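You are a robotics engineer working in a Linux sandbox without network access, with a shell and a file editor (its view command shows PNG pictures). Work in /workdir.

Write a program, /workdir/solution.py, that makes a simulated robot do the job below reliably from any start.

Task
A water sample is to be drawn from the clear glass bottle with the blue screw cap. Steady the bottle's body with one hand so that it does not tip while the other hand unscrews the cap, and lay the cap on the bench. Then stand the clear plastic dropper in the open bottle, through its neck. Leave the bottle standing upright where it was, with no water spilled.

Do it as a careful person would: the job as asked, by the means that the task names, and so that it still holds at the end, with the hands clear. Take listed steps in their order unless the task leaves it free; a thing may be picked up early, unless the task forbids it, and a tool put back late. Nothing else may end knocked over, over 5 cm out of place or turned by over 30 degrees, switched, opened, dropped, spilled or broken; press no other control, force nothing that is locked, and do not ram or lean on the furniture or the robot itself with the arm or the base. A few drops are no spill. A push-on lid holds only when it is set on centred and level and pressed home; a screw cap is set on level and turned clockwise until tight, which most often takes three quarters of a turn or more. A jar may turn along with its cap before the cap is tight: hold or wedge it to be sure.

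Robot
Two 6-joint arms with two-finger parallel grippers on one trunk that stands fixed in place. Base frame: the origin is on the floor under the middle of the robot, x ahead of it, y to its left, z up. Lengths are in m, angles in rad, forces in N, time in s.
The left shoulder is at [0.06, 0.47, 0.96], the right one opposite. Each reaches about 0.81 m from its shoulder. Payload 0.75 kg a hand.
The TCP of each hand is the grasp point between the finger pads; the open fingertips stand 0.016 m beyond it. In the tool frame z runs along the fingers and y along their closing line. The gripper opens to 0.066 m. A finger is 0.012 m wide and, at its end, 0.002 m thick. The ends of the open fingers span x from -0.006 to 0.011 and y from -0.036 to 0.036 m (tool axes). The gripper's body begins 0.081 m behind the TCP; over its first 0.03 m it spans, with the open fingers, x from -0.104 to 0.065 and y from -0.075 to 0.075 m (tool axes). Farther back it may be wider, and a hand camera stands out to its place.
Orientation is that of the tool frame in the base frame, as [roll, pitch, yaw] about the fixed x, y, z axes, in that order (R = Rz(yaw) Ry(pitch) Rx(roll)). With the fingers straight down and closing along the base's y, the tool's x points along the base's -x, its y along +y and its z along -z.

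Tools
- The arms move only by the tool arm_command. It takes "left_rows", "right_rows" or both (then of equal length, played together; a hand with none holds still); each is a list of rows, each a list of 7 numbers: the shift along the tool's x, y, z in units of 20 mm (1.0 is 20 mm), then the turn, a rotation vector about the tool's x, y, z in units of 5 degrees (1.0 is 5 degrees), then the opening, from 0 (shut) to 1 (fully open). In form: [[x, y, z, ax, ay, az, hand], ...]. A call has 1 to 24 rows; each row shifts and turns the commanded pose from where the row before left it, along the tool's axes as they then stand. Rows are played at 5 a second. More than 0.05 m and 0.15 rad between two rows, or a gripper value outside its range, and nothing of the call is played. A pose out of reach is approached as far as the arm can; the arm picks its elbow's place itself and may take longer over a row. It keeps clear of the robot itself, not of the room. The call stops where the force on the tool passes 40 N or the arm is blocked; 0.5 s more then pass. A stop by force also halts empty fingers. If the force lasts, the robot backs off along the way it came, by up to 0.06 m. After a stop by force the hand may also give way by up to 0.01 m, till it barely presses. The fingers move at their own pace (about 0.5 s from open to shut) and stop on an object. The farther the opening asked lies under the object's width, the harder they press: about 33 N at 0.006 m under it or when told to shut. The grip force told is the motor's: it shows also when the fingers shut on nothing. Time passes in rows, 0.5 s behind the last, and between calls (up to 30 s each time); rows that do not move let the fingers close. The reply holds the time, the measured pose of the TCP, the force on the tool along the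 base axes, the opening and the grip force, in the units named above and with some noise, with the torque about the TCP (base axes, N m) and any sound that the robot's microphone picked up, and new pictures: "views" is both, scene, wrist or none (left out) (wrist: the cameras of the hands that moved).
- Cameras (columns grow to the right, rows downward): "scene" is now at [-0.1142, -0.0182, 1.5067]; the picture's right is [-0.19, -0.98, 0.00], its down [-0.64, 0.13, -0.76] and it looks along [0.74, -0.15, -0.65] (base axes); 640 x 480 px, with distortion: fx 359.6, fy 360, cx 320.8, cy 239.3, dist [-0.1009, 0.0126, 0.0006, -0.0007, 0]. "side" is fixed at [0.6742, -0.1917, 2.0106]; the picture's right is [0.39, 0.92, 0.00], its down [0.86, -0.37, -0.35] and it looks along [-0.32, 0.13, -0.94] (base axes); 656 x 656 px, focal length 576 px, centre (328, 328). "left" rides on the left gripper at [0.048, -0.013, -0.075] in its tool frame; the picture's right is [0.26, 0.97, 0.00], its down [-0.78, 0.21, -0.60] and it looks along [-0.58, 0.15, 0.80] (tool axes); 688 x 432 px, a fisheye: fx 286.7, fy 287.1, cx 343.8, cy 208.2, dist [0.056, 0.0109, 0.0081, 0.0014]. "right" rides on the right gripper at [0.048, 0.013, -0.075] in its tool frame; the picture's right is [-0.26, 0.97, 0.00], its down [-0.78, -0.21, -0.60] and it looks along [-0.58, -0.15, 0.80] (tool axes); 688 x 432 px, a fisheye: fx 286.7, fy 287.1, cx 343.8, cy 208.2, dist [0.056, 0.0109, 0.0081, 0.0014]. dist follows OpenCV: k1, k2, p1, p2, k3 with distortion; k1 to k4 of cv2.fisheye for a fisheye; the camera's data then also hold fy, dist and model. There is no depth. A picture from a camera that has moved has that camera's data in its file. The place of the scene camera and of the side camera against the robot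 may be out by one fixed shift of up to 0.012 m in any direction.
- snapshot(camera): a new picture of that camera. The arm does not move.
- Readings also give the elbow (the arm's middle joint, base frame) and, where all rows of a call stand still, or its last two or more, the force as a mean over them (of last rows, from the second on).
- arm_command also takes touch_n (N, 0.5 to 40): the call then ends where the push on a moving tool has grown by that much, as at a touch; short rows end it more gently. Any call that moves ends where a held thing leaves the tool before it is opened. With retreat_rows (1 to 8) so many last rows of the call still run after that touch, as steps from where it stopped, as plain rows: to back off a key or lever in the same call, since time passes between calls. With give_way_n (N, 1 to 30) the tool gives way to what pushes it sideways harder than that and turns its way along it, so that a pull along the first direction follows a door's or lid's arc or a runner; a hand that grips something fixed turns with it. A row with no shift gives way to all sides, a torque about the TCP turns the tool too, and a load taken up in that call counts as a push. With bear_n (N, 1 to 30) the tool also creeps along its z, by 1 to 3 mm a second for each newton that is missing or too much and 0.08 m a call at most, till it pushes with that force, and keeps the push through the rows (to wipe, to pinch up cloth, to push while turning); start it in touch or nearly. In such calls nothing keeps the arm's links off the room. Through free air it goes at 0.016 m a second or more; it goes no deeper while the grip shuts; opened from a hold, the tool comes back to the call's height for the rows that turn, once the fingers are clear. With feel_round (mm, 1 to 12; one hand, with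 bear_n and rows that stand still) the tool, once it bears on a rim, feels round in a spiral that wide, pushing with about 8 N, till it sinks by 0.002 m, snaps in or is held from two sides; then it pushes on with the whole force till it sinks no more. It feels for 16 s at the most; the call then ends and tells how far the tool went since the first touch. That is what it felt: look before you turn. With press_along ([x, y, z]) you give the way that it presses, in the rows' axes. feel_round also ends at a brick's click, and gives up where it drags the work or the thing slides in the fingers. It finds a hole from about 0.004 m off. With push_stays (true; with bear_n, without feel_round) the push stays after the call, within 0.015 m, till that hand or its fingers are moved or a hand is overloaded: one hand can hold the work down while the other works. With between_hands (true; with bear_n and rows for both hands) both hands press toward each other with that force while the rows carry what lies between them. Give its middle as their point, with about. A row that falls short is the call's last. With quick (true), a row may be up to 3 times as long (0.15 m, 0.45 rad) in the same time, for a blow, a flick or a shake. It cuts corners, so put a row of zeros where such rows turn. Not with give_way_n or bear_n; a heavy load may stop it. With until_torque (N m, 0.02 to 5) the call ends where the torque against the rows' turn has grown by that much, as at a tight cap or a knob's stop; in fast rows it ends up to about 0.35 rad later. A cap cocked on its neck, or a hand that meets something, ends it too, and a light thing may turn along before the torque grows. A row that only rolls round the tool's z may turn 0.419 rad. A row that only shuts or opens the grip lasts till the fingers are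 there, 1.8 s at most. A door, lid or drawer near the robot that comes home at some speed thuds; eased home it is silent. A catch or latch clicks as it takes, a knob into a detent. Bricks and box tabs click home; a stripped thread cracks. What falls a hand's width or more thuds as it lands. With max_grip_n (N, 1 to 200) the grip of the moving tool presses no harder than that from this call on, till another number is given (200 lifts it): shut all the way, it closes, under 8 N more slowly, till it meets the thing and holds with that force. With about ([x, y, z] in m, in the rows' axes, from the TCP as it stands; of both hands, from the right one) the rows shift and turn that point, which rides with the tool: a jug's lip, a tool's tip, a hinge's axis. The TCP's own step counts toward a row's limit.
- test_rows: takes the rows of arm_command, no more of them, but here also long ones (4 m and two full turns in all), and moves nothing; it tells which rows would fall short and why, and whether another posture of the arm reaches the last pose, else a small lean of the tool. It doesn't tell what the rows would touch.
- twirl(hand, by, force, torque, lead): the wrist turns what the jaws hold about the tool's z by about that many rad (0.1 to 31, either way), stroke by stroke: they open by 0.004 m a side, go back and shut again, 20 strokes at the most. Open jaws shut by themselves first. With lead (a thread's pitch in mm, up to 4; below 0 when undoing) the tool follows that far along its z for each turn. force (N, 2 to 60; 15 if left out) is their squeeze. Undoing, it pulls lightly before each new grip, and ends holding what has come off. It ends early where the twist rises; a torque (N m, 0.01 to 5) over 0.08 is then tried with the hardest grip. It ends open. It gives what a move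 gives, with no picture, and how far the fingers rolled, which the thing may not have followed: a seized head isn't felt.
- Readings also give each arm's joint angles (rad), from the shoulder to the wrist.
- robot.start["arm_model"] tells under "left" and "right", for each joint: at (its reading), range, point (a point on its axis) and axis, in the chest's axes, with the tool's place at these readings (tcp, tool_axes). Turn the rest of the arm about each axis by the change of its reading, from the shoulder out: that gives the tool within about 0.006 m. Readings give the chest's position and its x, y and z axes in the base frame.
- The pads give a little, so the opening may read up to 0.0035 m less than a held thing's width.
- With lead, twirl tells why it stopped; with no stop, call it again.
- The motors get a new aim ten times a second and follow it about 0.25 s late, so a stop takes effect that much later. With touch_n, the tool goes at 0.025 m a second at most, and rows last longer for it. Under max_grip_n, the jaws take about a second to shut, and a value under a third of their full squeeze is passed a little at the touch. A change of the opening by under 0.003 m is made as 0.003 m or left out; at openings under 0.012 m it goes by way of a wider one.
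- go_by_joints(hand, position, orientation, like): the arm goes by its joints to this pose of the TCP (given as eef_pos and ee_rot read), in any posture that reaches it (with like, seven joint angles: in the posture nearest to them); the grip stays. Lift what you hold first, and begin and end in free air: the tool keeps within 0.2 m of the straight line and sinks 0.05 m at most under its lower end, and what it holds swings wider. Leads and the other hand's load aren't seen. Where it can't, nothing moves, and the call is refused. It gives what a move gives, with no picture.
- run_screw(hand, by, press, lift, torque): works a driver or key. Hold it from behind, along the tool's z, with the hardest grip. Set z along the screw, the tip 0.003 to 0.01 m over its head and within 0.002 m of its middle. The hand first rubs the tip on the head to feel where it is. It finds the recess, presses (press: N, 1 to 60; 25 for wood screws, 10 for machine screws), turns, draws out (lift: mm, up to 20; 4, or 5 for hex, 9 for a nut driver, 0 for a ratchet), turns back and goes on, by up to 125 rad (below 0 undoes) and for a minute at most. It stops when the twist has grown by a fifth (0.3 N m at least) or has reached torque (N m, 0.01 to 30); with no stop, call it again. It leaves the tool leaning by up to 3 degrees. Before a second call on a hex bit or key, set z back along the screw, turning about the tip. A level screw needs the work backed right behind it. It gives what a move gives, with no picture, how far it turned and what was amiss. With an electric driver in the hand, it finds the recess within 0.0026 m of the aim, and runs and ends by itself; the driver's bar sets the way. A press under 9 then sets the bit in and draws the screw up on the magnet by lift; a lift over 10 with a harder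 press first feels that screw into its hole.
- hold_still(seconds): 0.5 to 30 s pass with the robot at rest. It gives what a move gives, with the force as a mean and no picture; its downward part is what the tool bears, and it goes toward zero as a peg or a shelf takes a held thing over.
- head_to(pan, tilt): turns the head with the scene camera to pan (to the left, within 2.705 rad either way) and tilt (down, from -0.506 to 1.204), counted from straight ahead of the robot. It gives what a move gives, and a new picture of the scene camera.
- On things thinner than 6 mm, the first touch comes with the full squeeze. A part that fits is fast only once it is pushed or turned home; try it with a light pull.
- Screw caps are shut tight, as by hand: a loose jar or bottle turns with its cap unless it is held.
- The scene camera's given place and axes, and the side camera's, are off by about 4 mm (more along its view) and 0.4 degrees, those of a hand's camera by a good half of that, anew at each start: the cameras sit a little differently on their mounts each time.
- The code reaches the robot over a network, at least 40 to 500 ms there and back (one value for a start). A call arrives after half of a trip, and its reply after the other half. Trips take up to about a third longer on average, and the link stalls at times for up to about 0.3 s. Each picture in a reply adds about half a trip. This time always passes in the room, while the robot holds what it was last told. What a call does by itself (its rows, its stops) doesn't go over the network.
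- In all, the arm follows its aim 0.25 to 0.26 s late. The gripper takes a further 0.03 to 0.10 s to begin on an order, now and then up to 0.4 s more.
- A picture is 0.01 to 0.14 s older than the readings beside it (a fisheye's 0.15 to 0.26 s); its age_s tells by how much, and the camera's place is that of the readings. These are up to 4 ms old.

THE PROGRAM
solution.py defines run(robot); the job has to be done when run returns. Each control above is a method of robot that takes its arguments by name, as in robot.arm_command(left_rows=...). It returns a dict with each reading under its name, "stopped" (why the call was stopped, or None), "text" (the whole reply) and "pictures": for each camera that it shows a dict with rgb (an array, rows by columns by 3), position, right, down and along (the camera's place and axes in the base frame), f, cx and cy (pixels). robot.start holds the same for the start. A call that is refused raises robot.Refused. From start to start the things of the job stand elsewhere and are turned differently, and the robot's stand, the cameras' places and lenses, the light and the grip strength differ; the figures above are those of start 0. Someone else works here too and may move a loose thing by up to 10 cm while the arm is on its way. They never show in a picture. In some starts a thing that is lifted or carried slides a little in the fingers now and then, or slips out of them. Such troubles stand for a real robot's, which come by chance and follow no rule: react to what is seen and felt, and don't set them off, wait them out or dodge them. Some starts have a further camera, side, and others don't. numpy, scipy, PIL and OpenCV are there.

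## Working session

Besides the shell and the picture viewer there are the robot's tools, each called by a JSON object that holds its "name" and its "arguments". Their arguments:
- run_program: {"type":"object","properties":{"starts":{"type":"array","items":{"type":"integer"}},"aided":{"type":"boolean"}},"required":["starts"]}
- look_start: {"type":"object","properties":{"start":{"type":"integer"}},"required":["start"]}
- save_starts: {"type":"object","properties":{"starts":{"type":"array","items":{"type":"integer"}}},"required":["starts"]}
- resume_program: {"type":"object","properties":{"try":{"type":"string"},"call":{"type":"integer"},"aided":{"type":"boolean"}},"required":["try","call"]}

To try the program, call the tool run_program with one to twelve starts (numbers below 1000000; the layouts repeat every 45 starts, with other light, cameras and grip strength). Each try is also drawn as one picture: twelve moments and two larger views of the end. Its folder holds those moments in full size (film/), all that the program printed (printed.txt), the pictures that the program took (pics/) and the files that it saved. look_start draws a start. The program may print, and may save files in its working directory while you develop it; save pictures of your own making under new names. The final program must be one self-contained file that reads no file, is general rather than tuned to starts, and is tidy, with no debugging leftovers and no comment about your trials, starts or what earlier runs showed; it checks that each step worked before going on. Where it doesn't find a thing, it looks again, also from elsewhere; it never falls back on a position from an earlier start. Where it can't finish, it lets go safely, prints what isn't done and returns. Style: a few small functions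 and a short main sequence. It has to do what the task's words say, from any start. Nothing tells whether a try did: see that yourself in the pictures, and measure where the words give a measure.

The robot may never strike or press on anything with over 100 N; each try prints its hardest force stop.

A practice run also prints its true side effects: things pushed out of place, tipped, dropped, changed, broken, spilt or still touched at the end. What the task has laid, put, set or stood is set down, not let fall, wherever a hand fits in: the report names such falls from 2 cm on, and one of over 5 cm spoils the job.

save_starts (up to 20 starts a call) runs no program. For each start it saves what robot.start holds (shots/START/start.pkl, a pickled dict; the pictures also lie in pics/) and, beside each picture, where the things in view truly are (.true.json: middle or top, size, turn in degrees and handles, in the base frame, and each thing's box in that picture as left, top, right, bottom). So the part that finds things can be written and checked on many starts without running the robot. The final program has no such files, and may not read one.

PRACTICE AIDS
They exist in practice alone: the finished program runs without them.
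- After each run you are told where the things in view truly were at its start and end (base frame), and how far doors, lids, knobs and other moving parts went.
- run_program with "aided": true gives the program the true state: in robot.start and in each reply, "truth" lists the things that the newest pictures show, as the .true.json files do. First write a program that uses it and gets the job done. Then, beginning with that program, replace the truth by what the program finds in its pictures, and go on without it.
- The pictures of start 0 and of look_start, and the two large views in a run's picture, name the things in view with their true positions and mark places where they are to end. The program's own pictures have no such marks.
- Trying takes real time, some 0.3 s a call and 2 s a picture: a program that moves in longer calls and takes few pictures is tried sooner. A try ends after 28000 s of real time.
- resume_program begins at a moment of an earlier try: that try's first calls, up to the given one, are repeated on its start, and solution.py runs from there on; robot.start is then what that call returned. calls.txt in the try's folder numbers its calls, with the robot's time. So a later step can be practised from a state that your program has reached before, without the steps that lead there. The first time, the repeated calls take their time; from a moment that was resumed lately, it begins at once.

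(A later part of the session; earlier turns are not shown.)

```bash
cd /workdir/dev; sed -n 420,860p ../solution.py
```

```text
    """Seen from above, what hangs in the mouth hides some of its far rim and none of its near one."""
    found, score = locate(view, open_marks, bottle, 0.012)
    return score > 0.2 and rim_veiled(view, found, 0) and not rim_veiled(view, found, np.pi)


# Moving

class Rig:
    """The robot, with its latest readings."""

    def __init__(self, robot):
        self.robot, self.state = robot, dict(robot.start)

    def call(self, tool, **arguments):
        try:
            reply = getattr(self.robot, tool)(**arguments)
        except self.robot.Refused as refusal:
            raise Failure(f"the robot refuses {tool}: {refusal}") from refusal
        self.state.update(reply)
        return reply

    def snapshot(self, camera):
        return View(self.call("snapshot", camera=camera)["pictures"][camera])

    def head_views(self):
        for pan, tilt in (self.robot.start["head pan, tilt"], (0.35, 0.8), (-0.35, 0.8), (0.0, 0.72)):
            yield View(self.call("head_to", pan=pan, tilt=tilt)["pictures"]["scene"])


class Arm:
    """A soft arm that goes to true poses.

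    Its camera tells how the hand is off its readings (twist, shift). Its joints tell how they trail their command:
    by a steady sag (bias), and by their friction, of which slack is the share taken up.
    """

    def __init__(self, rig, name):
        self.rig, self.name = rig, name
        self.side = 1 if name == "left" else -1
        self.signs = np.array([-self.side, 1, 1, -self.side, 1, -self.side])
        self.shoulder = np.array(rig.state["chest position"]) + rig.state["arm_model"][name]["point"][1]
        self.twist, self.shift = np.eye(3), np.zeros(3)
        self.bias, self.slack = np.zeros(6), np.zeros(6)
        self.command, self.opening = self.read_pose(), 1.0
        self.mount, self.mount_trust = np.zeros(3), 0.7
        self.check_mount(View(rig.state["pictures"][name]))

    def reading(self, key):
        return self.rig.state[f"{self.name}_{key}"]

    def read_pose(self):
        return np.array(self.reading("eef_pos")), Rotation.from_euler("xyz", self.reading("ee_rot")).as_matrix()

    def as_read(self, p, R):
        read = self.twist.T @ R
        return p - self.shift + HAND * (read - R)[:, 2], read

    def pose(self):
        p, read = self.read_pose()
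        R = self.twist @ read
        return p + self.shift + HAND * (R - read)[:, 2], R

    def joints(self):
        return self.refine(np.delete(self.reading("joint angles"), 2) * self.signs, *self.read_pose())

    def bearing(self, point):
        return np.arctan2(*(point - self.shoulder)[1::-1])

    def check_mount(self, view):
        """Finds how far the camera sits off its given place on the hand."""
        p, R = self.read_pose()
        seen, trust = fit_fingers(view, p, R, self.side)
        if self.opening == 1 and trust >= self.mount_trust:
            self.mount, self.mount_trust = (p - seen) @ R, trust

    def look(self):
        """Takes a picture, learns the hand's twist from it and gives it with the camera's true place."""
        view = self.rig.snapshot(self.name)
        self.check_mount(view)
        twist = view.misalignment(self.twist)
        if np.linalg.norm(rotvec(twist)) < 0.16:
            self.twist = twist
        p, R = self.pose()
        view.origin = p + R @ self.mount + self.twist @ (view.origin - self.read_pose()[0])
        view.axes = view.axes @ self.twist.T
        return view

    def forward(self, q):
        R = rot("z", q[0]) @ rot("y", q[1])
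        p = self.shoulder + UPPER_ARM * R @ rot("y", ELBOW_KINK) @ UP
        R = R @ rot("y", q[2] - np.pi / 2)
        p = p + R[:, 0] * FOREARM
        R = R @ rot("x", q[3]) @ rot("y", q[4]) @ rot("x", q[5])
        return p + R[:, 0] * HAND, R @ rot("y", np.pi / 2)

    def refine(self, q, p, R):
        """Joints next to q for a pose next to its own; the forearm does not roll while the wrist is straight."""
        def miss(joints):
            p1, R1 = self.forward(joints)
            return np.r_[p - p1, 0.2 * rotvec(R @ R1.T)]

        damping = np.diag([1e-4] * 3 + [1e-4 if abs(q[4]) > 0.12 else 1] + [1e-4] * 2)
        for _ in range(2):
            e = miss(q)
            J = np.stack([(e - miss(q + 1e-5 * d)) / 1e-5 for d in np.eye(6)], 1)
            q = q + np.linalg.solve(J.T @ J + damping, J.T @ e)
        return q

    def inverse(self, p, R):
        """The joints for a true pose; NaN where it is out of reach."""
        p, R = self.as_read(p, R)
        w = p - HAND * R[:, 2] - self.shoulder
        d = np.linalg.norm(w)
        if not 0.1 < d < UPPER_ARM + FOREARM:
            return np.full(6, np.nan)
        lift = np.arccos((UPPER_ARM ** 2 + d * d - FOREARM ** 2) / (2 * UPPER_ARM * d))
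        bend = np.arccos((UPPER_ARM ** 2 + FOREARM ** 2 - d * d) / (2 * UPPER_ARM * FOREARM))
        q = [np.arctan2(w[1], w[0]), np.arccos(w[2] / d) - lift - ELBOW_KINK, np.pi - bend + ELBOW_KINK]
        M = (rot("z", q[0]) @ rot("y", q[1] + q[2] - np.pi / 2)).T @ R @ rot("y", -np.pi / 2)
        return np.array([*q, np.arctan2(M[1, 0], -M[2, 0]), np.arccos(M[0, 0].clip(-1, 1)), np.arctan2(*M[0, 1:])])

    def line(self, p, R, step):
        """The joints along the straight way to a true pose."""
        q = self.joints()
        (p0, R0), (p, R) = self.forward(q), self.as_read(p, R)
        turn = rotvec(R0.T @ R)
        n = int(max(np.linalg.norm(p - p0) / step, np.linalg.norm(turn) / (6 * step))) + 1
        path = []
        for s in np.arange(1, n + 1) / n:
            q = np.clip(self.refine(q, p0 + s * (p - p0), R0 @ matrix(s * turn)), JOINT_LOW - 0.05, JOINT_HIGH + 0.05)
            path.append(q)
        return path

    def rows_to(self, q):
        """The rows that bring the joints to q against their sag and friction."""
        (p0, R0), (p, R) = self.command, self.forward(q + self.bias + STICTION * self.slack)
        turn = rotvec(R0.T @ R)
        n = int(max(np.linalg.norm(p - p0) / 0.045, np.linalg.norm(turn) / 0.14)) + 1
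        self.command = p, R
        return [[*map(float, (R0 @ matrix(turn * i / n)).T @ (p - p0) / n / 0.02),
                 *map(float, np.degrees(turn) / n / 5), self.opening] for i in range(n)]

    def rest(self, count):
        return [[0.0] * 6 + [self.opening]] * count

    def play(self, rows):
        """Tells whether all rows were played in full."""
        for i in range(0, len(rows), 24):
            reply = self.rig.call("arm_command", **{self.name + "_rows": rows[i:i + 24]})
            if reply["stopped"]:
                self.command, self.slack = self.read_pose(), np.clip(-self.bias / STICTION, -1, 1)
                if "left the tool" in reply["stopped"]:
                    raise Failure(f"what the {self.name} hand held has slipped out")
                return False
            if "out of reach" in reply["text"]:
                self.rebase()
                return False
        return True

    def rebase(self):
        self.command = self.forward(self.joints() + self.bias + STICTION * self.slack)

    def settle(self, start, learn):
        """Splits the gap between command and joints into their sag and their friction."""
        now = self.joints()
        offset = self.refine(now, *self.command) - now
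        if learn:
            slid = (np.abs(now - start) > 0.004) & (np.abs(self.slack) > 0.99)
            held = np.clip(self.bias, offset - STICTION, offset + STICTION)
            self.bias = np.clip(np.where(slid, offset - STICTION * self.slack, held), -MOST_SAG, MOST_SAG)
        self.slack = np.clip((offset - self.bias) / STICTION, -1, 1)
        if learn:
            self.rebase()

    def follow(self, path, learn=True):
        start = last = self.joints()
        rows = []
        for q in path:
            moving = np.abs(q - last) > 6e-4
            before, self.slack = self.slack, np.where(moving, np.sign(q - last), self.slack)
            if not rows and np.max(np.abs(self.slack - before) * STICTION) > 0.008:
                rows += self.rows_to(last)
            rows += self.rows_to(q)
            last = np.where(moving, q, last)
        done = self.play(rows + self.rest(1))
        if done:
            self.settle(start, learn)
        return done

    def move(self, p, R, step=0.015, tries=1, learn=True):
        """Goes straight to a pose. Where the hand may be held back, learn is to be off."""
        for _ in range(tries):
            if not any(self.follow(self.line(p, R, step), learn) for _ in range(2)):
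                raise Failure(f"the {self.name} arm is blocked")
            reached, turned = self.pose()
            if np.linalg.norm(reached - p) < 0.0018 and np.linalg.norm(rotvec(turned @ R.T)) < 0.015:
                break

    def touch_down(self, p, R):
        """Sinks past a pose in small steps; where something stops the hand, takes the push off and says so."""
        path, heights = self.line(p - 0.025 * UP, R, 0.0025), []
        change = path[-1] - self.joints()
        self.slack = np.where(np.abs(change) > 0.003, np.sign(change), self.slack)
        for q in path:
            self.play(self.rows_to(q) + self.rest(1))
            heights.append(self.pose()[0][2])
            if heights[-1] < p[2] - 0.012:
                return False
            if len(heights) >= 6 and heights[-1] > heights[-4] - 0.0013:
                break
        self.slack = np.zeros(6)
        self.play(self.rows_to(self.joints()))
        return True

    def rise(self, z):
        p, R = self.pose()
        if p[2] < z - 0.01:
            self.move(at_height(p, z), R, step=0.01)

    def travel(self, goal):
        """Goes from one posture to another in an arc over the things on the bench."""
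        start = self.joints()
        size = np.abs(goal - start).max()
        share = np.linspace(0, 1, int(size / 0.08) + 4)[1:, None]
        arc = min(0.3, 0.15 * size) * np.sin(np.pi * share) * [0, -1, 0, 0, 0, 0]
        if not self.follow(start + share * (goal - start) + arc):
            raise Failure(f"the {self.name} arm is blocked")

    def reach(self, p, R):
        goal = self.inverse(p, R)
        if np.isnan(goal).any():
            raise Failure(f"the {self.name} arm does not reach that far")
        self.travel(goal.clip(JOINT_LOW, JOINT_HIGH))

    def park(self):
        self.travel(PARKED)

    def roll(self, angle):
        count = int(abs(angle) / 0.25) + 1
        self.command = self.command[0], self.command[1] @ rot("z", angle)
        self.play([[0.0] * 5 + [float(np.degrees(angle) / count / 5), self.opening]] * count)

    def grip(self, width):
        """Opens or shuts to a width, and gives the width reached."""
        self.opening = float(np.clip(width / FULL_OPENING, 0, 1))
        if not self.play(self.rest(3)):
            self.play(self.rest(3))
        return self.reading("width")

    def check_held(self, width, thing):
        if self.reading("width") < width:
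            raise Failure(f"the {thing} is not in the hand")


# Planning

def cheapest(options):
    return min(options, key=lambda option: option[0])


def dropper_points(dropper):
    return dropper[0] + np.linspace(-DROPPER_END, DROPPER_END, 9)[:, None] * level(dropper[1])


def clearance(p, R, bottle):
    heights = np.linspace(0.02, 0.125, 8)
    local = (at_height(bottle, BENCH) + heights[:, None] * UP - p) @ R
    outside = np.maximum(HAND_BOXES[:, :1] - local, local - HAND_BOXES[:, 1:]).clip(0)
    return (np.linalg.norm(outside, axis=2) - np.interp(heights, [0.085, 0.115], [BOTTLE_RADIUS, 0.02])).min()


def strain(arm, poses):
    """How near a way through these poses comes to the joints' limits or to a straight wrist."""
    path = np.array([arm.inverse(*pose) for pose in poses])
    margin = np.minimum(path - JOINT_LOW, JOINT_HIGH - path)
    if not (margin.min() > 0 and np.all(np.abs(np.diff(path, axis=0)) < 0.9)):
        return np.inf
    cramped = ([0.2, 0.2, 0.5, 0.2, 0.2, 0.2] - margin).max()
    return float(3 * max(cramped, 0.3 - path[:, 4].min(), 0) + 0.1 * abs(path[0, 3]))


def approach_cost(arm, poses, bottle):
    """The strain on the way down to a thing, and more where the hand passes close to the bottle."""
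    cost = strain(arm, poses)
    if np.isfinite(cost):
        way = np.vstack([np.linspace(poses[0][0], poses[1][0], 4), poses[2][0]])
        cost += 100 * max(0.022 - min(clearance(p, poses[0][1], bottle) for p in way), 0)
    return cost


def hold_pose(arm, bottle, back=HOLD_DEPTH, z=NECK_LEVEL, pitch=HOLD_PITCH):
    """Points the hand at the bottle, in the arm's own plane so that the wrist can pass through straight."""
    askew = np.arctan2(*(arm.twist @ aim(arm.bearing(bottle), HOLD_PITCH))[1::-1, 2]) - arm.bearing(bottle)
    azimuth = arm.bearing(bottle) + askew * (1 - (HAND + back) / apart(bottle, arm.shoulder))
    return at_height(bottle - back * level(azimuth), z), aim(azimuth, pitch)


def lookout_pose(arm, bottle):
    distance = apart(bottle, arm.shoulder)
    far = np.interp(distance, [0.5, 0.72], [0, 1])
    return hold_pose(arm, bottle, max(0.1 + 0.1 * far, distance - 0.52), BENCH + 0.26 + 0.04 * far, 1.1 - 0.2 * far)


def survey_pose(arm, point):
    azimuth, pitch = arm.bearing(point), np.interp(apart(point, arm.shoulder), [0.45, 0.75], [np.pi / 2, 0.9])
    return at_height(point - (0.05 + 0.18 / np.tan(pitch)) * level(azimuth), BENCH + 0.19), aim(azimuth, pitch)


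def cap_poses(arm, place, roll=0.0):
    """The poses above, near and at a cap on the bench."""
    azimuth = arm.bearing(place)
    R, p = aim(azimuth, np.pi / 2, roll), at_height(place, BENCH + 0.02)
    above = at_height(p - max(apart(p, arm.shoulder) - 0.45, 0) * level(azimuth), BENCH + 0.19)
    return [(above, R), (p + 0.04 * UP, R), (p, R)]


def pick_poses(arm, dropper, grip):
    """The same for the dropper. A grip is its place along it, the hand's lean along and across it, and its turn."""
    (centre, heading), (along, lean, across, turn) = dropper, grip
    R = matrix(across * level(heading)) @ aim(heading + turn, np.pi / 2 - lean)
    p = centre + along * level(heading) - GRIP_DEPTH * R[:, 2]
    return [(p + 0.17 * UP - 0.07 * level(arm.bearing(p)), R), (p - 0.06 * R[:, 2], R), (p, R)]


def insert_poses(arm, bottle, lean, swing, seat=None):
    """The poses that hang the dropper plumb: well above the mouth, just over it, halfway in, and standing."""
    R = aim(arm.bearing(bottle) + swing, lean, np.pi)
    grip, axis = seat or (GRIP_DEPTH * UP, -UP @ R)
    R = matrix(np.cross(UP, R @ axis)) @ R
    return [(at_height(bottle, MOUTH_LEVEL + z) - R @ grip, R) for z in (0.18, 0.158, 0.097, 0.014)]


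def plan_spot(arms, bench, bottle, dropper):
    """Where to open the bottle, and which hands carry it there, hold it and unscrew its cap."""
    options = []
    spots = np.vstack([bottle, grid([0.42, 0, CAP_LEVEL], [0.1, 0.26], 0.01).reshape(-1, 3)])
    for (twister, holder), spot in product((arms, arms[::-1]), spots):
        carrier = holder if apart([bottle, spot], holder.shoulder).max() < 0.72 else twister
        stretch = max(apart(spot, twister.shoulder) - 0.478, apart(spot, holder.shoulder) - 0.76,
                      apart(bottle, carrier.shoulder) - 0.74)
        if stretch < 0.025 and apart(spot, twister.shoulder) > 0.43:
            room = bench.value(bench.room, np.linspace(bottle, spot, 20))
            crowding = 3 * (np.linspace(min(room[0], 0.06), 0.06, 20) - room).max().clip(0)
            crowding += (0.065 - off_segment(dropper_points(dropper), bottle, spot).min()).clip(0)
            effort = apart(bottle, spot) + apart(spot, holder.shoulder) / 2 + 0.25 * (carrier is twister)
            options.append((effort + 20 * (crowding + max(stretch, 0)), spot, carrier, holder, twister))
    if not options:
        raise Failure("the bottle stands out of reach")
    return cheapest(options)[1:]


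def plan_station(arms, home, spot):
    """Where the open bottle waits for the dropper: at home, unless that is too far off to lower the dropper in."""
    if min(apart(home, arm.shoulder) for arm in arms) < 0.675:
        return home
    return home + 0.09 * (spot - home) / apart(spot, home)


def plan_cap_place(arm, bench, bottle, home, dropper):
    """A free place off the dropper, off the bottle's way home and off the hand's way to the bottle."""
    places = grid([0.42, 0, BENCH], [0.16, 0.4], 0.01).reshape(-1, 3)
    to_hand, room = arm.shoulder if apart(bottle, home) > 0.03 else bottle, bench.value(bench.room, places)
    lack = np.max([apart(places, arm.shoulder) - 0.52, 0.05 - room,
                   0.14 - apart(places, bottle), 0.1 - off_segment(places, bottle, home),
                   0.09 - off_segment(places, bottle, to_hand), 0.09 - off_segment(places, home, to_hand),
                   0.1 - apart(places[:, None], dropper_points(dropper)).min(1)], axis=0)
    return places[(20 * lack.clip(0) + 3 * (0.08 - room).clip(0) + apart(places, bottle)).argmin()]


def plan_cap_pick(arms, cap, bottle):
    return cheapest([(approach_cost(arm, cap_poses(arm, cap, roll), bottle) + 0.1 * abs(roll), arm, roll)
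                     for arm in arms for roll in np.arange(-2.4, 2.5, 0.4)])


def plan_insert(arm, bottle, lean):
    return min((strain(arm, insert_poses(arm, bottle, lean, swing)) + 0.2 * abs(swing), swing)
               for swing in (-0.9, -0.6, -0.35, 0.35, 0.6, 0.9))


def pick_cost(arm, dropper, grip, bottle):
    return approach_cost(arm, pick_poses(arm, dropper, grip), bottle) + 2 * abs(grip[2])


def plan_pick(arms, dropper, bottle):
    """The arm and the grip on the bulb that serve best to stand the dropper in the bottle."""
    options = []
    for arm, lean in product(arms, (0.0, 0.17, 0.35, 0.52, 0.7)):
        ahead = plan_insert(arm, bottle, lean)[0] + 0.6 * abs(lean - 0.15)
        grips = [(BULB_GRIP, lean, across, 0) for across in (0, -0.15, 0.15)]
        options += [(ahead + pick_cost(arm, dropper, grip, bottle), arm, grip) for grip in grips]
    return cheapest(options)


def plan_fetch(arms, dropper, bottle):
    """The arm and the grip that serve best just to lay the dropper elsewhere; the nearer arm where none serves."""
    grips = product((-0.055, -0.02, 0.015), (0.0, 0.25, 0.5, 0.7), (0, -0.15, 0.15, -0.3, 0.3), (0, np.pi))
    arms = sorted(arms, key=lambda arm: apart(dropper[0], arm.shoulder))
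    return cheapest([(pick_cost(arm, dropper, grip, bottle) + 3 * abs(grip[0] + 0.055) + 0.2 * grip[1], arm, grip)
                     for grip in grips for arm in arms])


def plan_lay(arms, arm, grip, bench, dropper, bottle, cap):
    """The nearest way to lay the dropper so that it can be taken for the bottle, if there is one."""
    centre, heading = dropper
    moves = product(grid(centre, 0.24, 0.03).reshape(-1, 3), np.arange(-2, 2.1, 0.4))
    options = [(np.inf, None)]
    for place, turn in sorted(moves, key=lambda move: apart(move[0], centre) + 0.08 * abs(move[1])):
        way = [(centre + s * (place - centre), heading + s * turn) for s in np.linspace(0, 1, 6)]
        points = np.array([dropper_points(step) for step in way])
        if (bench.value(bench.room, points[-1]).min() < 0.025 or apart(points[-1], cap).min() < 0.065
                or apart(points[1:], bottle).min() < 0.06):
            continue
        poses = [pick_poses(arm, step, grip)[2] for step in way]
        cost = strain(arm, poses) - strain(arm, poses[:1]) + approach_cost(arm, pick_poses(arm, way[-1], grip), bottle)
        if cost < 0.8 and min(clearance(*pose, bottle) for pose in poses[1:]) > 0.015:
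            options.append((max(cost, plan_pick(arms, way[-1], bottle)[0]), way[-1]))
            if options[-1][0] < 0.4:
                break
    return cheapest(options)[1]


# The job

class Job:
    """What is known of the things, and the steps that are done with them."""

    def __init__(self, robot):
        self.rig = Rig(robot)
        self.arms = [Arm(self.rig, "left"), Arm(self.rig, "right")]
        self.bench = self.bottle = self.dropper = self.cap = None
        self.first_seen = self.home = None  # the bottle's first place, to the head and to the hand that carries it
        self.spot = self.station = self.carrier = self.holder = self.twister = None
        self.keeper = None  # the hand that is on the bottle
        self.load = None  # the hand that holds the cap or the dropper, and the poses that lay it down
        self.decoys = []  # places where a hand went for the dropper in vain
        self.capped, self.dropped, self.released = True, False, False

    def bottle_in(self, view, guess, reach):
        found, score = locate(view, capped_marks if self.capped else open_marks, guess, reach)
        return found if score > (0.45 if self.capped else 0.3 if np.max(reach) < 0.05 else 0.42) else None
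```

```bash
cd /workdir/dev; sed -n 860,1270p ../solution.py
```

```text
    def dropper_in(self, view, centre, reach, heading=None, decoys=()):
        def allowed(points):
            off_decoys = np.all([apart(points, decoy) > 0.06 for decoy in decoys], axis=0)
            return self.bench.value(self.bench.bare, points) & off_decoys & ~view.behind_bottle(points, self.bottle)

        score, found = spot_dropper(view, centre, reach, heading, allowed)
        return found if score > (0.27 if heading is not None else 0.45 if view.fisheye else 0.38) else None

    def find_bottle(self):
        """Looks with the head; where that fails, with a hand at the place where the bottle was left."""
        for view in self.rig.head_views():
            found = None if self.capped else self.bottle_in(view, self.bottle, 0.045)
            if found is None:
                found = self.bottle_in(view, np.array([0.5, 0, CAP_LEVEL]), [0.26, 0.38])
            if found is not None:
                self.bottle = at_height(found, CAP_LEVEL)
                self.bench = self.bench or Bench(view, self.bottle)
                return
        if self.home is None:
            raise Failure("the bottle is not in sight")
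        self.carrier.reach(*lookout_pose(self.carrier, self.bottle))
        self.sight_bottle(self.carrier, 0.045)
        self.carrier.park()
        self.bottle = self.bottle + self.first_seen - self.home

    def find_dropper(self):
        """Looks with the head; where that fails, a hand is to look where it last lay, or else behind the bottle."""
        areas = [(self.dropper[0], 0.12)] if self.dropper else []
        for view in self.rig.head_views():
            for area in areas + [(np.array([0.45, 0, DROPPER_LEVEL]), [0.2, 0.36])]:
                found = self.dropper_in(view, *area, decoys=self.decoys)
                if found:
                    self.dropper = found
                    return
        self.dropper, self.decoys = self.dropper or (at_height(self.bottle + [0.1, 0, 0], DROPPER_LEVEL), 0.0), []

    def find_cap(self):
        for view in self.rig.head_views():
            self.cap, score = locate(view, cap_marks, np.array([0.45, 0, BENCH + CAP_HEIGHT / 2]), [0.22, 0.4])
            if score > 0.6:
                return
        raise Failure("the cap is not in sight")

    def sight_bottle(self, arm, reach):
        """From above, the bottle also tells the hand's true height; from its own level, only the way to it."""
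        view = arm.look()
        found = self.bottle_in(view, self.bottle, reach)
        if found is None:
            raise Failure("the bottle is not where it was seen")
        if view.origin[2] > MOUTH_LEVEL + 0.02:
            arm.shift[2] += CAP_LEVEL - found[2]
        else:
            found = view.origin + (found - view.origin) * apart(self.bottle, view.origin) / apart(found, view.origin)
        self.bottle = at_height(found, CAP_LEVEL)

    def take_bottle(self, arm):
        self.leave_bottle()
        arm.reach(*lookout_pose(arm, self.bottle))
        self.sight_bottle(arm, 0.045)
        for back, z, pitch, reach in ((0.1, BENCH + 0.19, 0.7, 0.02), (0.06, NECK_LEVEL - 0.008, HOLD_PITCH, 0.012)):
            arm.move(*hold_pose(arm, self.bottle, back, z, pitch), tries=2)
            if self.capped:
                self.sight_bottle(arm, reach)
            else:
                arm.look()
        self.keeper = arm
        self.grip_neck(self.bottle)

    def held_bottle(self):
        p, R = self.keeper.pose()
        return at_height(p + HOLD_DEPTH * R[:, 2], CAP_LEVEL)

    def grip_neck(self, place):
        self.keeper.grip(FULL_OPENING)
        self.keeper.move(*hold_pose(self.keeper, place), step=0.008, tries=2)
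        if not 0.03 < self.keeper.grip(0) < 0.052:
            raise Failure("the bottle's neck is not in the hand")
        self.bottle = self.held_bottle()

    def grip_body(self):
        """The body is wider than the hand opens, so the fingers bear down on its upper end and shut there."""
        arm = self.keeper
        for z in BODY_LEVEL - np.array([0, 0.005, 0.01]):
            arm.grip(0.064)
            arm.move(*hold_pose(arm, self.bottle, z=BODY_LEVEL + 0.02), step=0.004, tries=2)
            arm.move(*hold_pose(arm, self.bottle, z=z), step=0.003, learn=False)
            if arm.grip(0) > 0.06:
                return
        raise Failure("the bottle's body is not in the hand")

    def carry_bottle(self, goal):
        """Lifts the bottle by its neck and stands it at the goal, or short of it as soon as it slides."""
        arm, length = self.keeper, apart(self.bottle, goal)
        if length < 0.012:
            return
        z, width = arm.pose()[0][2], arm.reading("width")
        for place in np.linspace(self.bottle, goal, int(length / 0.03) + 2):
            arm.move(*hold_pose(arm, place, z=z + 0.018), step=0.006, tries=2)
            slid = abs(arm.reading("width") - width) > 0.0006 or arm.pose()[0][2] > z + 0.026
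            if slid:
                break
        arm.touch_down(*hold_pose(arm, place, z=z))
        self.bottle = self.held_bottle()
        if slid:
            raise Failure("the bottle slid in the fingers")

    def leave_bottle(self):
        if self.keeper is not None:
            arm, self.bottle, self.keeper = self.keeper, self.held_bottle(), None
            arm.grip(FULL_OPENING)
            arm.rise(NECK_LEVEL)
            arm.move(*hold_pose(arm, self.bottle, 0.06), step=0.008)
            arm.move(*hold_pose(arm, self.bottle, 0.12, BENCH + 0.22, 0.7))
            arm.park()

    def bottle_off(self, place):
        self.find_bottle()
        return apart(self.bottle - self.first_seen, place - self.home)

    def stand_bottle(self, place):
        if place is not None and self.bottle_off(place) > 0.025:
            self.take_bottle(self.carrier)
            self.carry_bottle(place)
            self.leave_bottle()
            if self.bottle_off(place) > 0.04:
                raise Failure("the bottle does not stand in its place")

    def steady_bottle(self):
        """Brings the bottle within reach of both hands and takes hold of its body."""
        self.find_bottle()
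        if self.home is None:
            self.first_seen = self.bottle
            self.find_dropper()
            plan = plan_spot(self.arms, self.bench, self.bottle, self.dropper)
            self.spot, self.carrier, self.holder, self.twister = plan
        self.take_bottle(self.carrier)
        if self.home is None:
            self.home, self.station = self.bottle, plan_station(self.arms, self.bottle, self.spot)
        self.carry_bottle(self.spot)
        if self.holder is not self.carrier:
            self.take_bottle(self.holder)
        self.grip_body()

    def centre_over_cap(self, arm, roll):
        azimuth = arm.bearing(self.bottle)
        arm.reach(self.bottle - 0.07 * level(azimuth) + 0.091 * UP, aim(azimuth, np.pi / 2))
        self.sight_bottle(arm, 0.045)
        arm.move(self.bottle + 0.046 * UP, aim(azimuth, np.pi / 2, roll), step=0.025, tries=2)
        self.sight_bottle(arm, 0.02)
        arm.move(self.bottle + 0.01 * UP, aim(azimuth, np.pi / 2, roll), step=0.01, tries=3)

    def cap_lifts_off(self, arm):
        (p, R), held = arm.pose(), self.keeper.pose()[0]
        arm.move(p + 0.015 * UP, R, step=0.004, learn=False)
        if arm.reading("width") > 0.04 and (arm.pose()[0] - p - self.keeper.pose()[0] + held)[2] > 0.009:
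            return True
        arm.grip(0.058)
        arm.move(p, R, step=0.004, tries=3)
        return False

    def unscrew(self, arm):
        self.centre_over_cap(arm, STROKE / 2 - 1.2 * arm.side)
        for stroke in range(12):
            if not 0.04 < arm.grip(0) < 0.052:
                raise Failure("the cap is not in the hand")
            arm.roll(-STROKE)
            self.keeper.check_held(0.05, "bottle")
            if stroke >= 3 and self.cap_lifts_off(arm):
                return
            arm.grip(0.058)
            arm.roll(STROKE)
        raise Failure("the cap does not come off")

    def keep_place_for_cap(self, arm):
        self.cap = plan_cap_place(arm, self.bench, self.bottle, self.home, self.dropper)
        self.load = arm, cap_poses(arm, self.cap)

    def open_bottle(self):
        if not self.capped:
            return
        self.steady_bottle()
        arm = self.twister
        self.unscrew(arm)
        self.capped = False
        self.keep_place_for_cap(arm)
        p, R = arm.pose()
        arm.move(p + 0.03 * UP, R, step=0.006)
        arm.move(p + 0.05 * UP - 0.11 * level(arm.bearing(p)), aim(arm.bearing(p), np.pi / 2))
        if self.holder is self.carrier:
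            self.grip_neck(self.held_bottle())
            self.carry_bottle(self.station)
        self.leave_bottle()

    def set_down(self):
        """Lays what a hand holds at the place that is kept for it."""
        arm, (above, near, down) = self.load
        if arm.reading("width") > 0.003:
            arm.move(*near, step=0.02, tries=2)
            arm.move(down[0] + 0.012 * UP, down[1], step=0.01, tries=3)
            arm.touch_down(*down)
        self.load, self.dropped = None, arm.reading("width") < 0.003
        if not self.dropped:
            arm.grip(arm.reading("width") + 0.024)
            arm.move(*near, step=0.01)
        arm.move(*above)
        arm.grip(FULL_OPENING)
        arm.park()

    def take_up_cap(self):
        self.find_cap()
        cost, arm, roll = plan_cap_pick(self.arms, self.cap, self.bottle)
        if cost > 1.5:
            raise Failure("the cap lies out of reach")
        arm.reach(*survey_pose(arm, self.cap))
        cap, score = locate(arm.look(), cap_marks, self.cap, 0.045)
        if score < 0.45:
            raise Failure("the cap is not where it was seen")
        above, near, down = cap_poses(arm, cap, roll)
        arm.reach(*above)
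        arm.move(*near, tries=2)
        arm.move(*down, step=0.008, tries=2)
        arm.grip(0)
        self.keep_place_for_cap(arm)
        arm.move(*above)

    def lay_cap(self):
        if self.dropped:
            self.take_up_cap()
        if self.load:
            arm, poses = self.load
            arm.move(*poses[0], step=0.02)
            self.set_down()
        if self.capped or self.dropped:
            raise Failure("the cap is not in the hand")

    def survey_dropper(self, arm):
        """Looks at the dropper from above; tells whether it lies as it was thought to."""
        centre, heading = self.dropper
        for aside in (0, 0.05):
            arm.reach(*survey_pose(arm, centre + aside * level(arm.bearing(centre) - arm.side)))
            view = arm.look()
            self.dropper = self.dropper_in(view, centre, 0.12) or self.dropper_in(view, centre, 0.035, heading)
            if self.dropper:
                return apart(self.dropper[0], centre) < 0.045 and np.cos(self.dropper[1] - heading) > 0.97
        raise Failure("the dropper is not where it was seen")

    def sight_dropper(self, arm, grip):
        above, (p, R), _ = pick_poses(arm, self.dropper, grip)
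        arm.reach(*above)
        for back in (0, 0.4):
            arm.move(p + back * (above[0] - p), R, tries=2)
            found = self.dropper_in(arm.look(), self.dropper[0], 0.02, self.dropper[1])
            if found:
                return found
        raise Failure("the dropper is not where it was seen")

    def pick_dropper(self, arm, grip):
        self.dropper = self.sight_dropper(arm, grip)
        poses = pick_poses(arm, self.dropper, grip)
        self.load, (p, R) = (arm, poses), poses[2]
        arm.grip(0.036)
        arm.move(p + 0.012 * UP, R, step=0.01, tries=3)
        arm.touch_down(p, R)
        arm.grip(0)
        arm.move(p + 0.04 * UP, R, step=0.008)
        arm.check_held(0.009 if grip[0] == BULB_GRIP else 0.003, "dropper")
        self.decoys = []

    def lay_dropper_anew(self, arm, grip):
        place = plan_lay(self.arms, arm, grip, self.bench, self.dropper, self.bottle, self.cap)
        if place is None:
            arm.park()
            return
        self.pick_dropper(arm, grip)
        self.load = arm, pick_poses(arm, place, grip)
        self.set_down()
        self.find_dropper()

    def take_dropper(self):
        """Takes the dropper by its bulb; where it lies badly for that, a hand first lays it anew."""
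        self.find_dropper()
        for patience in np.arange(1, 4, 0.4):
            self.decoys.append(self.dropper[0])
            cost, arm, grip = plan_pick(self.arms, self.dropper, self.bottle)
            if cost > patience:
                _, arm, grip = plan_fetch(self.arms, self.dropper, self.bottle)
            if not self.survey_dropper(arm):
                arm.park()
            elif cost > patience:
                self.lay_dropper_anew(arm, grip)
            else:
                self.pick_dropper(arm, grip)
                arm.move(*pick_poses(arm, self.dropper, grip)[0])
                return arm, grip[1]
        raise Failure("the dropper cannot be taken by its bulb")

    def aim_dropper(self, arm, lean, swing):
        """Looks from beside the bottle for its mouth, and gives how the dropper sits in the fingers."""
        (grips, axes, oddness), scores, sightings = seats(lean), [], 0
        for aside in (0.04, 0.06, 0.03, 0.0, 0.05, 0.03):
            p, R = insert_poses(arm, self.bottle, lean, swing)[0]
            arm.move(p - aside * arm.side * R[:, 1], R, tries=2)
            arm.check_held(0.003, "dropper")
            view = arm.look()
            scores.append(held_score(view, *arm.pose(), grips, axes))
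            found = self.bottle_in(view, self.bottle, 0.045)
            if found is not None:
                self.bottle, sightings = at_height(found, CAP_LEVEL), sightings + 1
            if sightings == 3:
                best = (np.mean(scores[-3:], axis=0) - oddness).argmax()
                return grips[best], axes[best]
        raise Failure("the bottle is not where it was seen")

    def enter_mouth(self, arm, lean):
        """Feels the dropper's stem into the mouth, and gives the pose at which the dropper will stand."""
        swing = plan_insert(arm, self.bottle, lean)[1]
        arm.reach(*insert_poses(arm, self.bottle, lean, swing)[0])
        for short in (0.004, 0.004, 0.01, -0.002):
            seat = self.aim_dropper(arm, lean, swing)
            target = self.bottle - short * level(arm.bearing(self.bottle) + swing)
            above, over, halfway, standing = insert_poses(arm, target, lean, swing, seat)
            arm.move(*over, step=0.006, tries=2)
            arm.look()
            arm.move(*over, step=0.006, tries=2)
            if not arm.touch_down(*halfway) and shows_in_mouth(arm.look(), self.bottle):
                return standing
            arm.move(*above, step=0.01)
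        raise Failure("the dropper misses the mouth")

    def release_dropper(self, arm, p, R):
        self.load, self.released = None, True
        arm.grip(0.04)
        arm.move(p + 0.045 * UP - 0.035 * at_height(R[:, 2], 0), R, step=0.008)
        arm.move(p + 0.12 * UP - 0.06 * R[:, 2], R)
        arm.grip(FULL_OPENING)
        arm.park()

    def dropper_stands(self):
        """Looks for the bulb in the bottle's neck from the side, against one background after another."""
        arm = self.carrier
        arm.reach(*lookout_pose(arm, self.bottle))
        self.sight_bottle(arm, 0.045)
        inward = level(arm.bearing(self.bottle) - arm.side * np.pi / 2)
        for aside in (0, 0.04, 0.08, -0.03):
            arm.move(*hold_pose(arm, self.bottle + aside * inward, 0.1, BENCH + 0.205, 0.8), tries=2)
            stands = bulb_score(arm.look(), self.bottle) > 0.25
            if stands:
                break
        arm.move(*lookout_pose(arm, self.bottle))
        arm.park()
        return stands

    def stand_dropper(self):
        if self.capped:
            raise Failure("the bottle is not open")
        self.find_bottle()
        if self.released and self.dropper_stands():
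            return
        arm, lean = self.take_dropper()
        p, R = self.enter_mouth(arm, lean)
        arm.move(p, R, step=0.006, tries=2)
        self.release_dropper(arm, p, R)
        if not self.dropper_stands():
            raise Failure("the dropper is not seen in the bottle")

    def let_go(self):
        """Puts down whatever is held and takes the hands away."""
        self.leave_bottle()
        if self.load:
            arm, (above, near, _) = self.load
            if np.linalg.norm(arm.pose()[0] - near[0]) > 0.07:
                arm.rise(BENCH + (0.19 if arm.pose()[1][2, 2] < -0.7 else 0.31))
                arm.reach(*above)
            self.set_down()
        for arm in self.arms:
            if np.abs(arm.joints() - PARKED).max() > 0.2:
                arm.grip(FULL_OPENING)
                arm.rise(BENCH + 0.21)
                arm.park()

    def attempt(self, step):
        """Does a step; after any trouble, lets go and begins it anew."""
        for _ in range(8):
            if succeeds(step):
                return True
            for _ in range(3):
                if succeeds(self.let_go):
                    break
        return False


def succeeds(step):
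    try:
        step()
    except Failure as failure:
        print(f"Trouble: {failure}.")
        return False
    return True


def run(robot):
    job = Job(robot)
    steps = [("unscrew the cap", job.open_bottle),
             ("lay the cap on the bench", job.lay_cap),
             ("stand the bottle back", lambda: job.stand_bottle(job.station)),
             ("stand the dropper in the bottle", job.stand_dropper),
             ("leave the bottle where it was", lambda: job.stand_bottle(job.home))]
    undone = [name for name, step in steps if not job.attempt(step)]
    if undone:
        print("Not done:", "; ".join(undone))
```

```bash
cd /workdir/runs; ls -d 028*; d=028_start130; ls $d | head -20; cat $d/printed.txt | head -30; sed -n 40,75p $d/dbg.txt | cut -c1-260
```

```text
028_start1000
028_start1006
028_start121
028_start122
028_start123
028_start127
028_start129
028_start130
028_start131
028_start132
028_start153
028_start55
calls.txt
dbg.txt
film
film.png
log.pkl
pics
printed.txt
solution.py
[41]      ~~ lab bottle [0.525, -0.108, 0.983] -> [0.527, -0.108, 0.997] 2.0 1
[41]      ~~ cap [0.526, -0.107, 1.043] -> [0.526, -0.108, 1.057] 2.0 1
[41] r mv [ 0.529 -0.099  1.053] err [ 0.3 -0.9  0.8] [-0.1 -0.5 -0.1] w 0.0418 F [  4   3 -11] b [ -3 -31  -3   0 -11   5] t 73.8
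[42]      ~~ lab bottle [0.527, -0.108, 0.997] -> [0.502, -0.117, 0.996] 3.0 1
[42]      ~~ cap [0.526, -0.108, 1.057] -> [0.501, -0.117, 1.056] 3.0 1
[42] r mv [ 0.504 -0.108  1.052] err [ 0.1  1.1 -0.3] [-0.  -0.  -0.1] w 0.0418 F [15 12 -8] b [ -6 -34   0 -12 -12  15] t 75.9
[43]      ~~ lab bottle [0.502, -0.117, 0.996] -> [0.476, -0.131, 0.999] 4.0 1
[43]      ~~ cap [0.501, -0.117, 1.056] -> [0.475, -0.13, 1.059] 4.0 1
[44] r mv [ 0.48  -0.121  1.053] err [-0.1 -0.5  1. ] [ 0.3 -0.4  0.1] w 0.0418 F [-10  -9   0] b [ -3 -24  -8  -1  -3   6] t 79.1
[45]      ~~ lab bottle [0.477, -0.13, 0.997] -> [0.457, -0.135, 0.978] 10.0 1
[45]      ~~ cap [0.476, -0.13, 1.058] -> [0.457, -0.136, 1.039] 10.0 1
[46] r mv [ 0.455 -0.131  1.06 ] err [-0.   0.3  7.7] [ 0.7 -1.2  0.3] w 0.0422 F [3 4 9] b [ -4 -12   6   9  10   7] t 83.3
[47]      ~~ lab bottle [0.456, -0.135, 0.978] -> [0.432, -0.15, 0.979] 10.0 1
[47]      ~~ cap [0.456, -0.136, 1.039] -> [0.431, -0.151, 1.039] 10.0 1
[48] r mv [ 0.433 -0.142  1.06 ] err [2.6 0.3 7.3] [ 0.1 -0.9 -0.2] w 0.0422 F [-10 -10  10] b [ 3 11 18  6  2 15] t 86.9
[49]      ~~ lab bottle [0.433, -0.148, 0.978] -> [0.412, -0.156, 0.98] 11.0 6
[49]      ~~ cap [0.433, -0.148, 1.039] -> [0.407, -0.16, 1.041] 11.0 5
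[50] r mv [ 0.405 -0.154  1.062] err [-1.7 -0.5  9.3] [ 0.5 -1.7  0.3] w 0.0422 F [-1 -4 30] b [ 3 43 20  5 21 15] t 90.7
[56] STOP arm_command stopped in row 2 (right hand): the force on the tool passed its limit at 40 N (the reading
   TOUCH True 27.1
Trouble: the bottle slid in the fingers.
[58]      ~~ cap [0.408, -0.158, 1.04] -> [0.416, -0.152, 1.039] 12.0 0
[58]   r grip 0.066 -> 0.0659
[59] r mv [ 0.364 -0.193  1.005] err [ -2.5  -2.5 -29.3] [-2.6  4.6 -0.2] w 0.0659 F [11  7 -5] b [  3   6   1   3 -13  -4] t 102.2
[60] r mv [ 0.324 -0.228  1.126] err [ 1.3  2.7 -3.6] [-0.2  0.3  0.4] w 0.0659 F [-5 -8 -8] b [ 3 -6  0 -6 -5  6] t 105.4
[61] r travel [ 0.299 -0.47   1.158]  w 0.0659 F [-10   0 -10] b [ 12  -9  -4 -13   4   9] t 109.9
      dq [ -8.   3.   4.   7. -10.  -3.]
   locate 0.79 [ 0.436 -0.151  1.038]
[63] r travel [ 0.357 -0.219  1.172]  w 0.0659 F [-9 -8 -8] b [ 7  0 -6 -5 -4  3] t 116.6
      dq [ 5. -9.  2. -8.  8.  6.]
   locate 0.70 [ 0.407 -0.147  1.036]
[64]   bottle [ 0.407 -0.147  1.039] mount [ 3.112  0.667 -1.686] shift 5.5 twist [ 1.2  2.6 -1.9] lab bottle [0.416, -0.152, 0.978] yaw 12.0 tilt 0;
[66] r mv [ 0.334 -0.212  1.095] err [ 0.8  2.1 -5.4] [-0.3  0.5  0.3] w 0.0659 F [-2 -2  4] b [ 0 -2 -6 -4  1  9] t 120.8
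   locate 0.74 [ 0.42  -0.146  1.045]
[67]   bottle [ 0.42  -0.146  1.039] mount [ 3.116  0.515 -2.034] shift -0.0 twist [ 1.4  1.3 -1.2] lab bottle [0.416, -0.152, 0.978] yaw 12.0 tilt 0;
[69] r mv [ 0.375 -0.186  1.025] err [ 0.3  0.1 -0.9] [ 0.2 -0.1  0. ] w 0.0659 F [ 2 -1  9] b [ 3 -4  1  6 -6 -3] t 124.9
```

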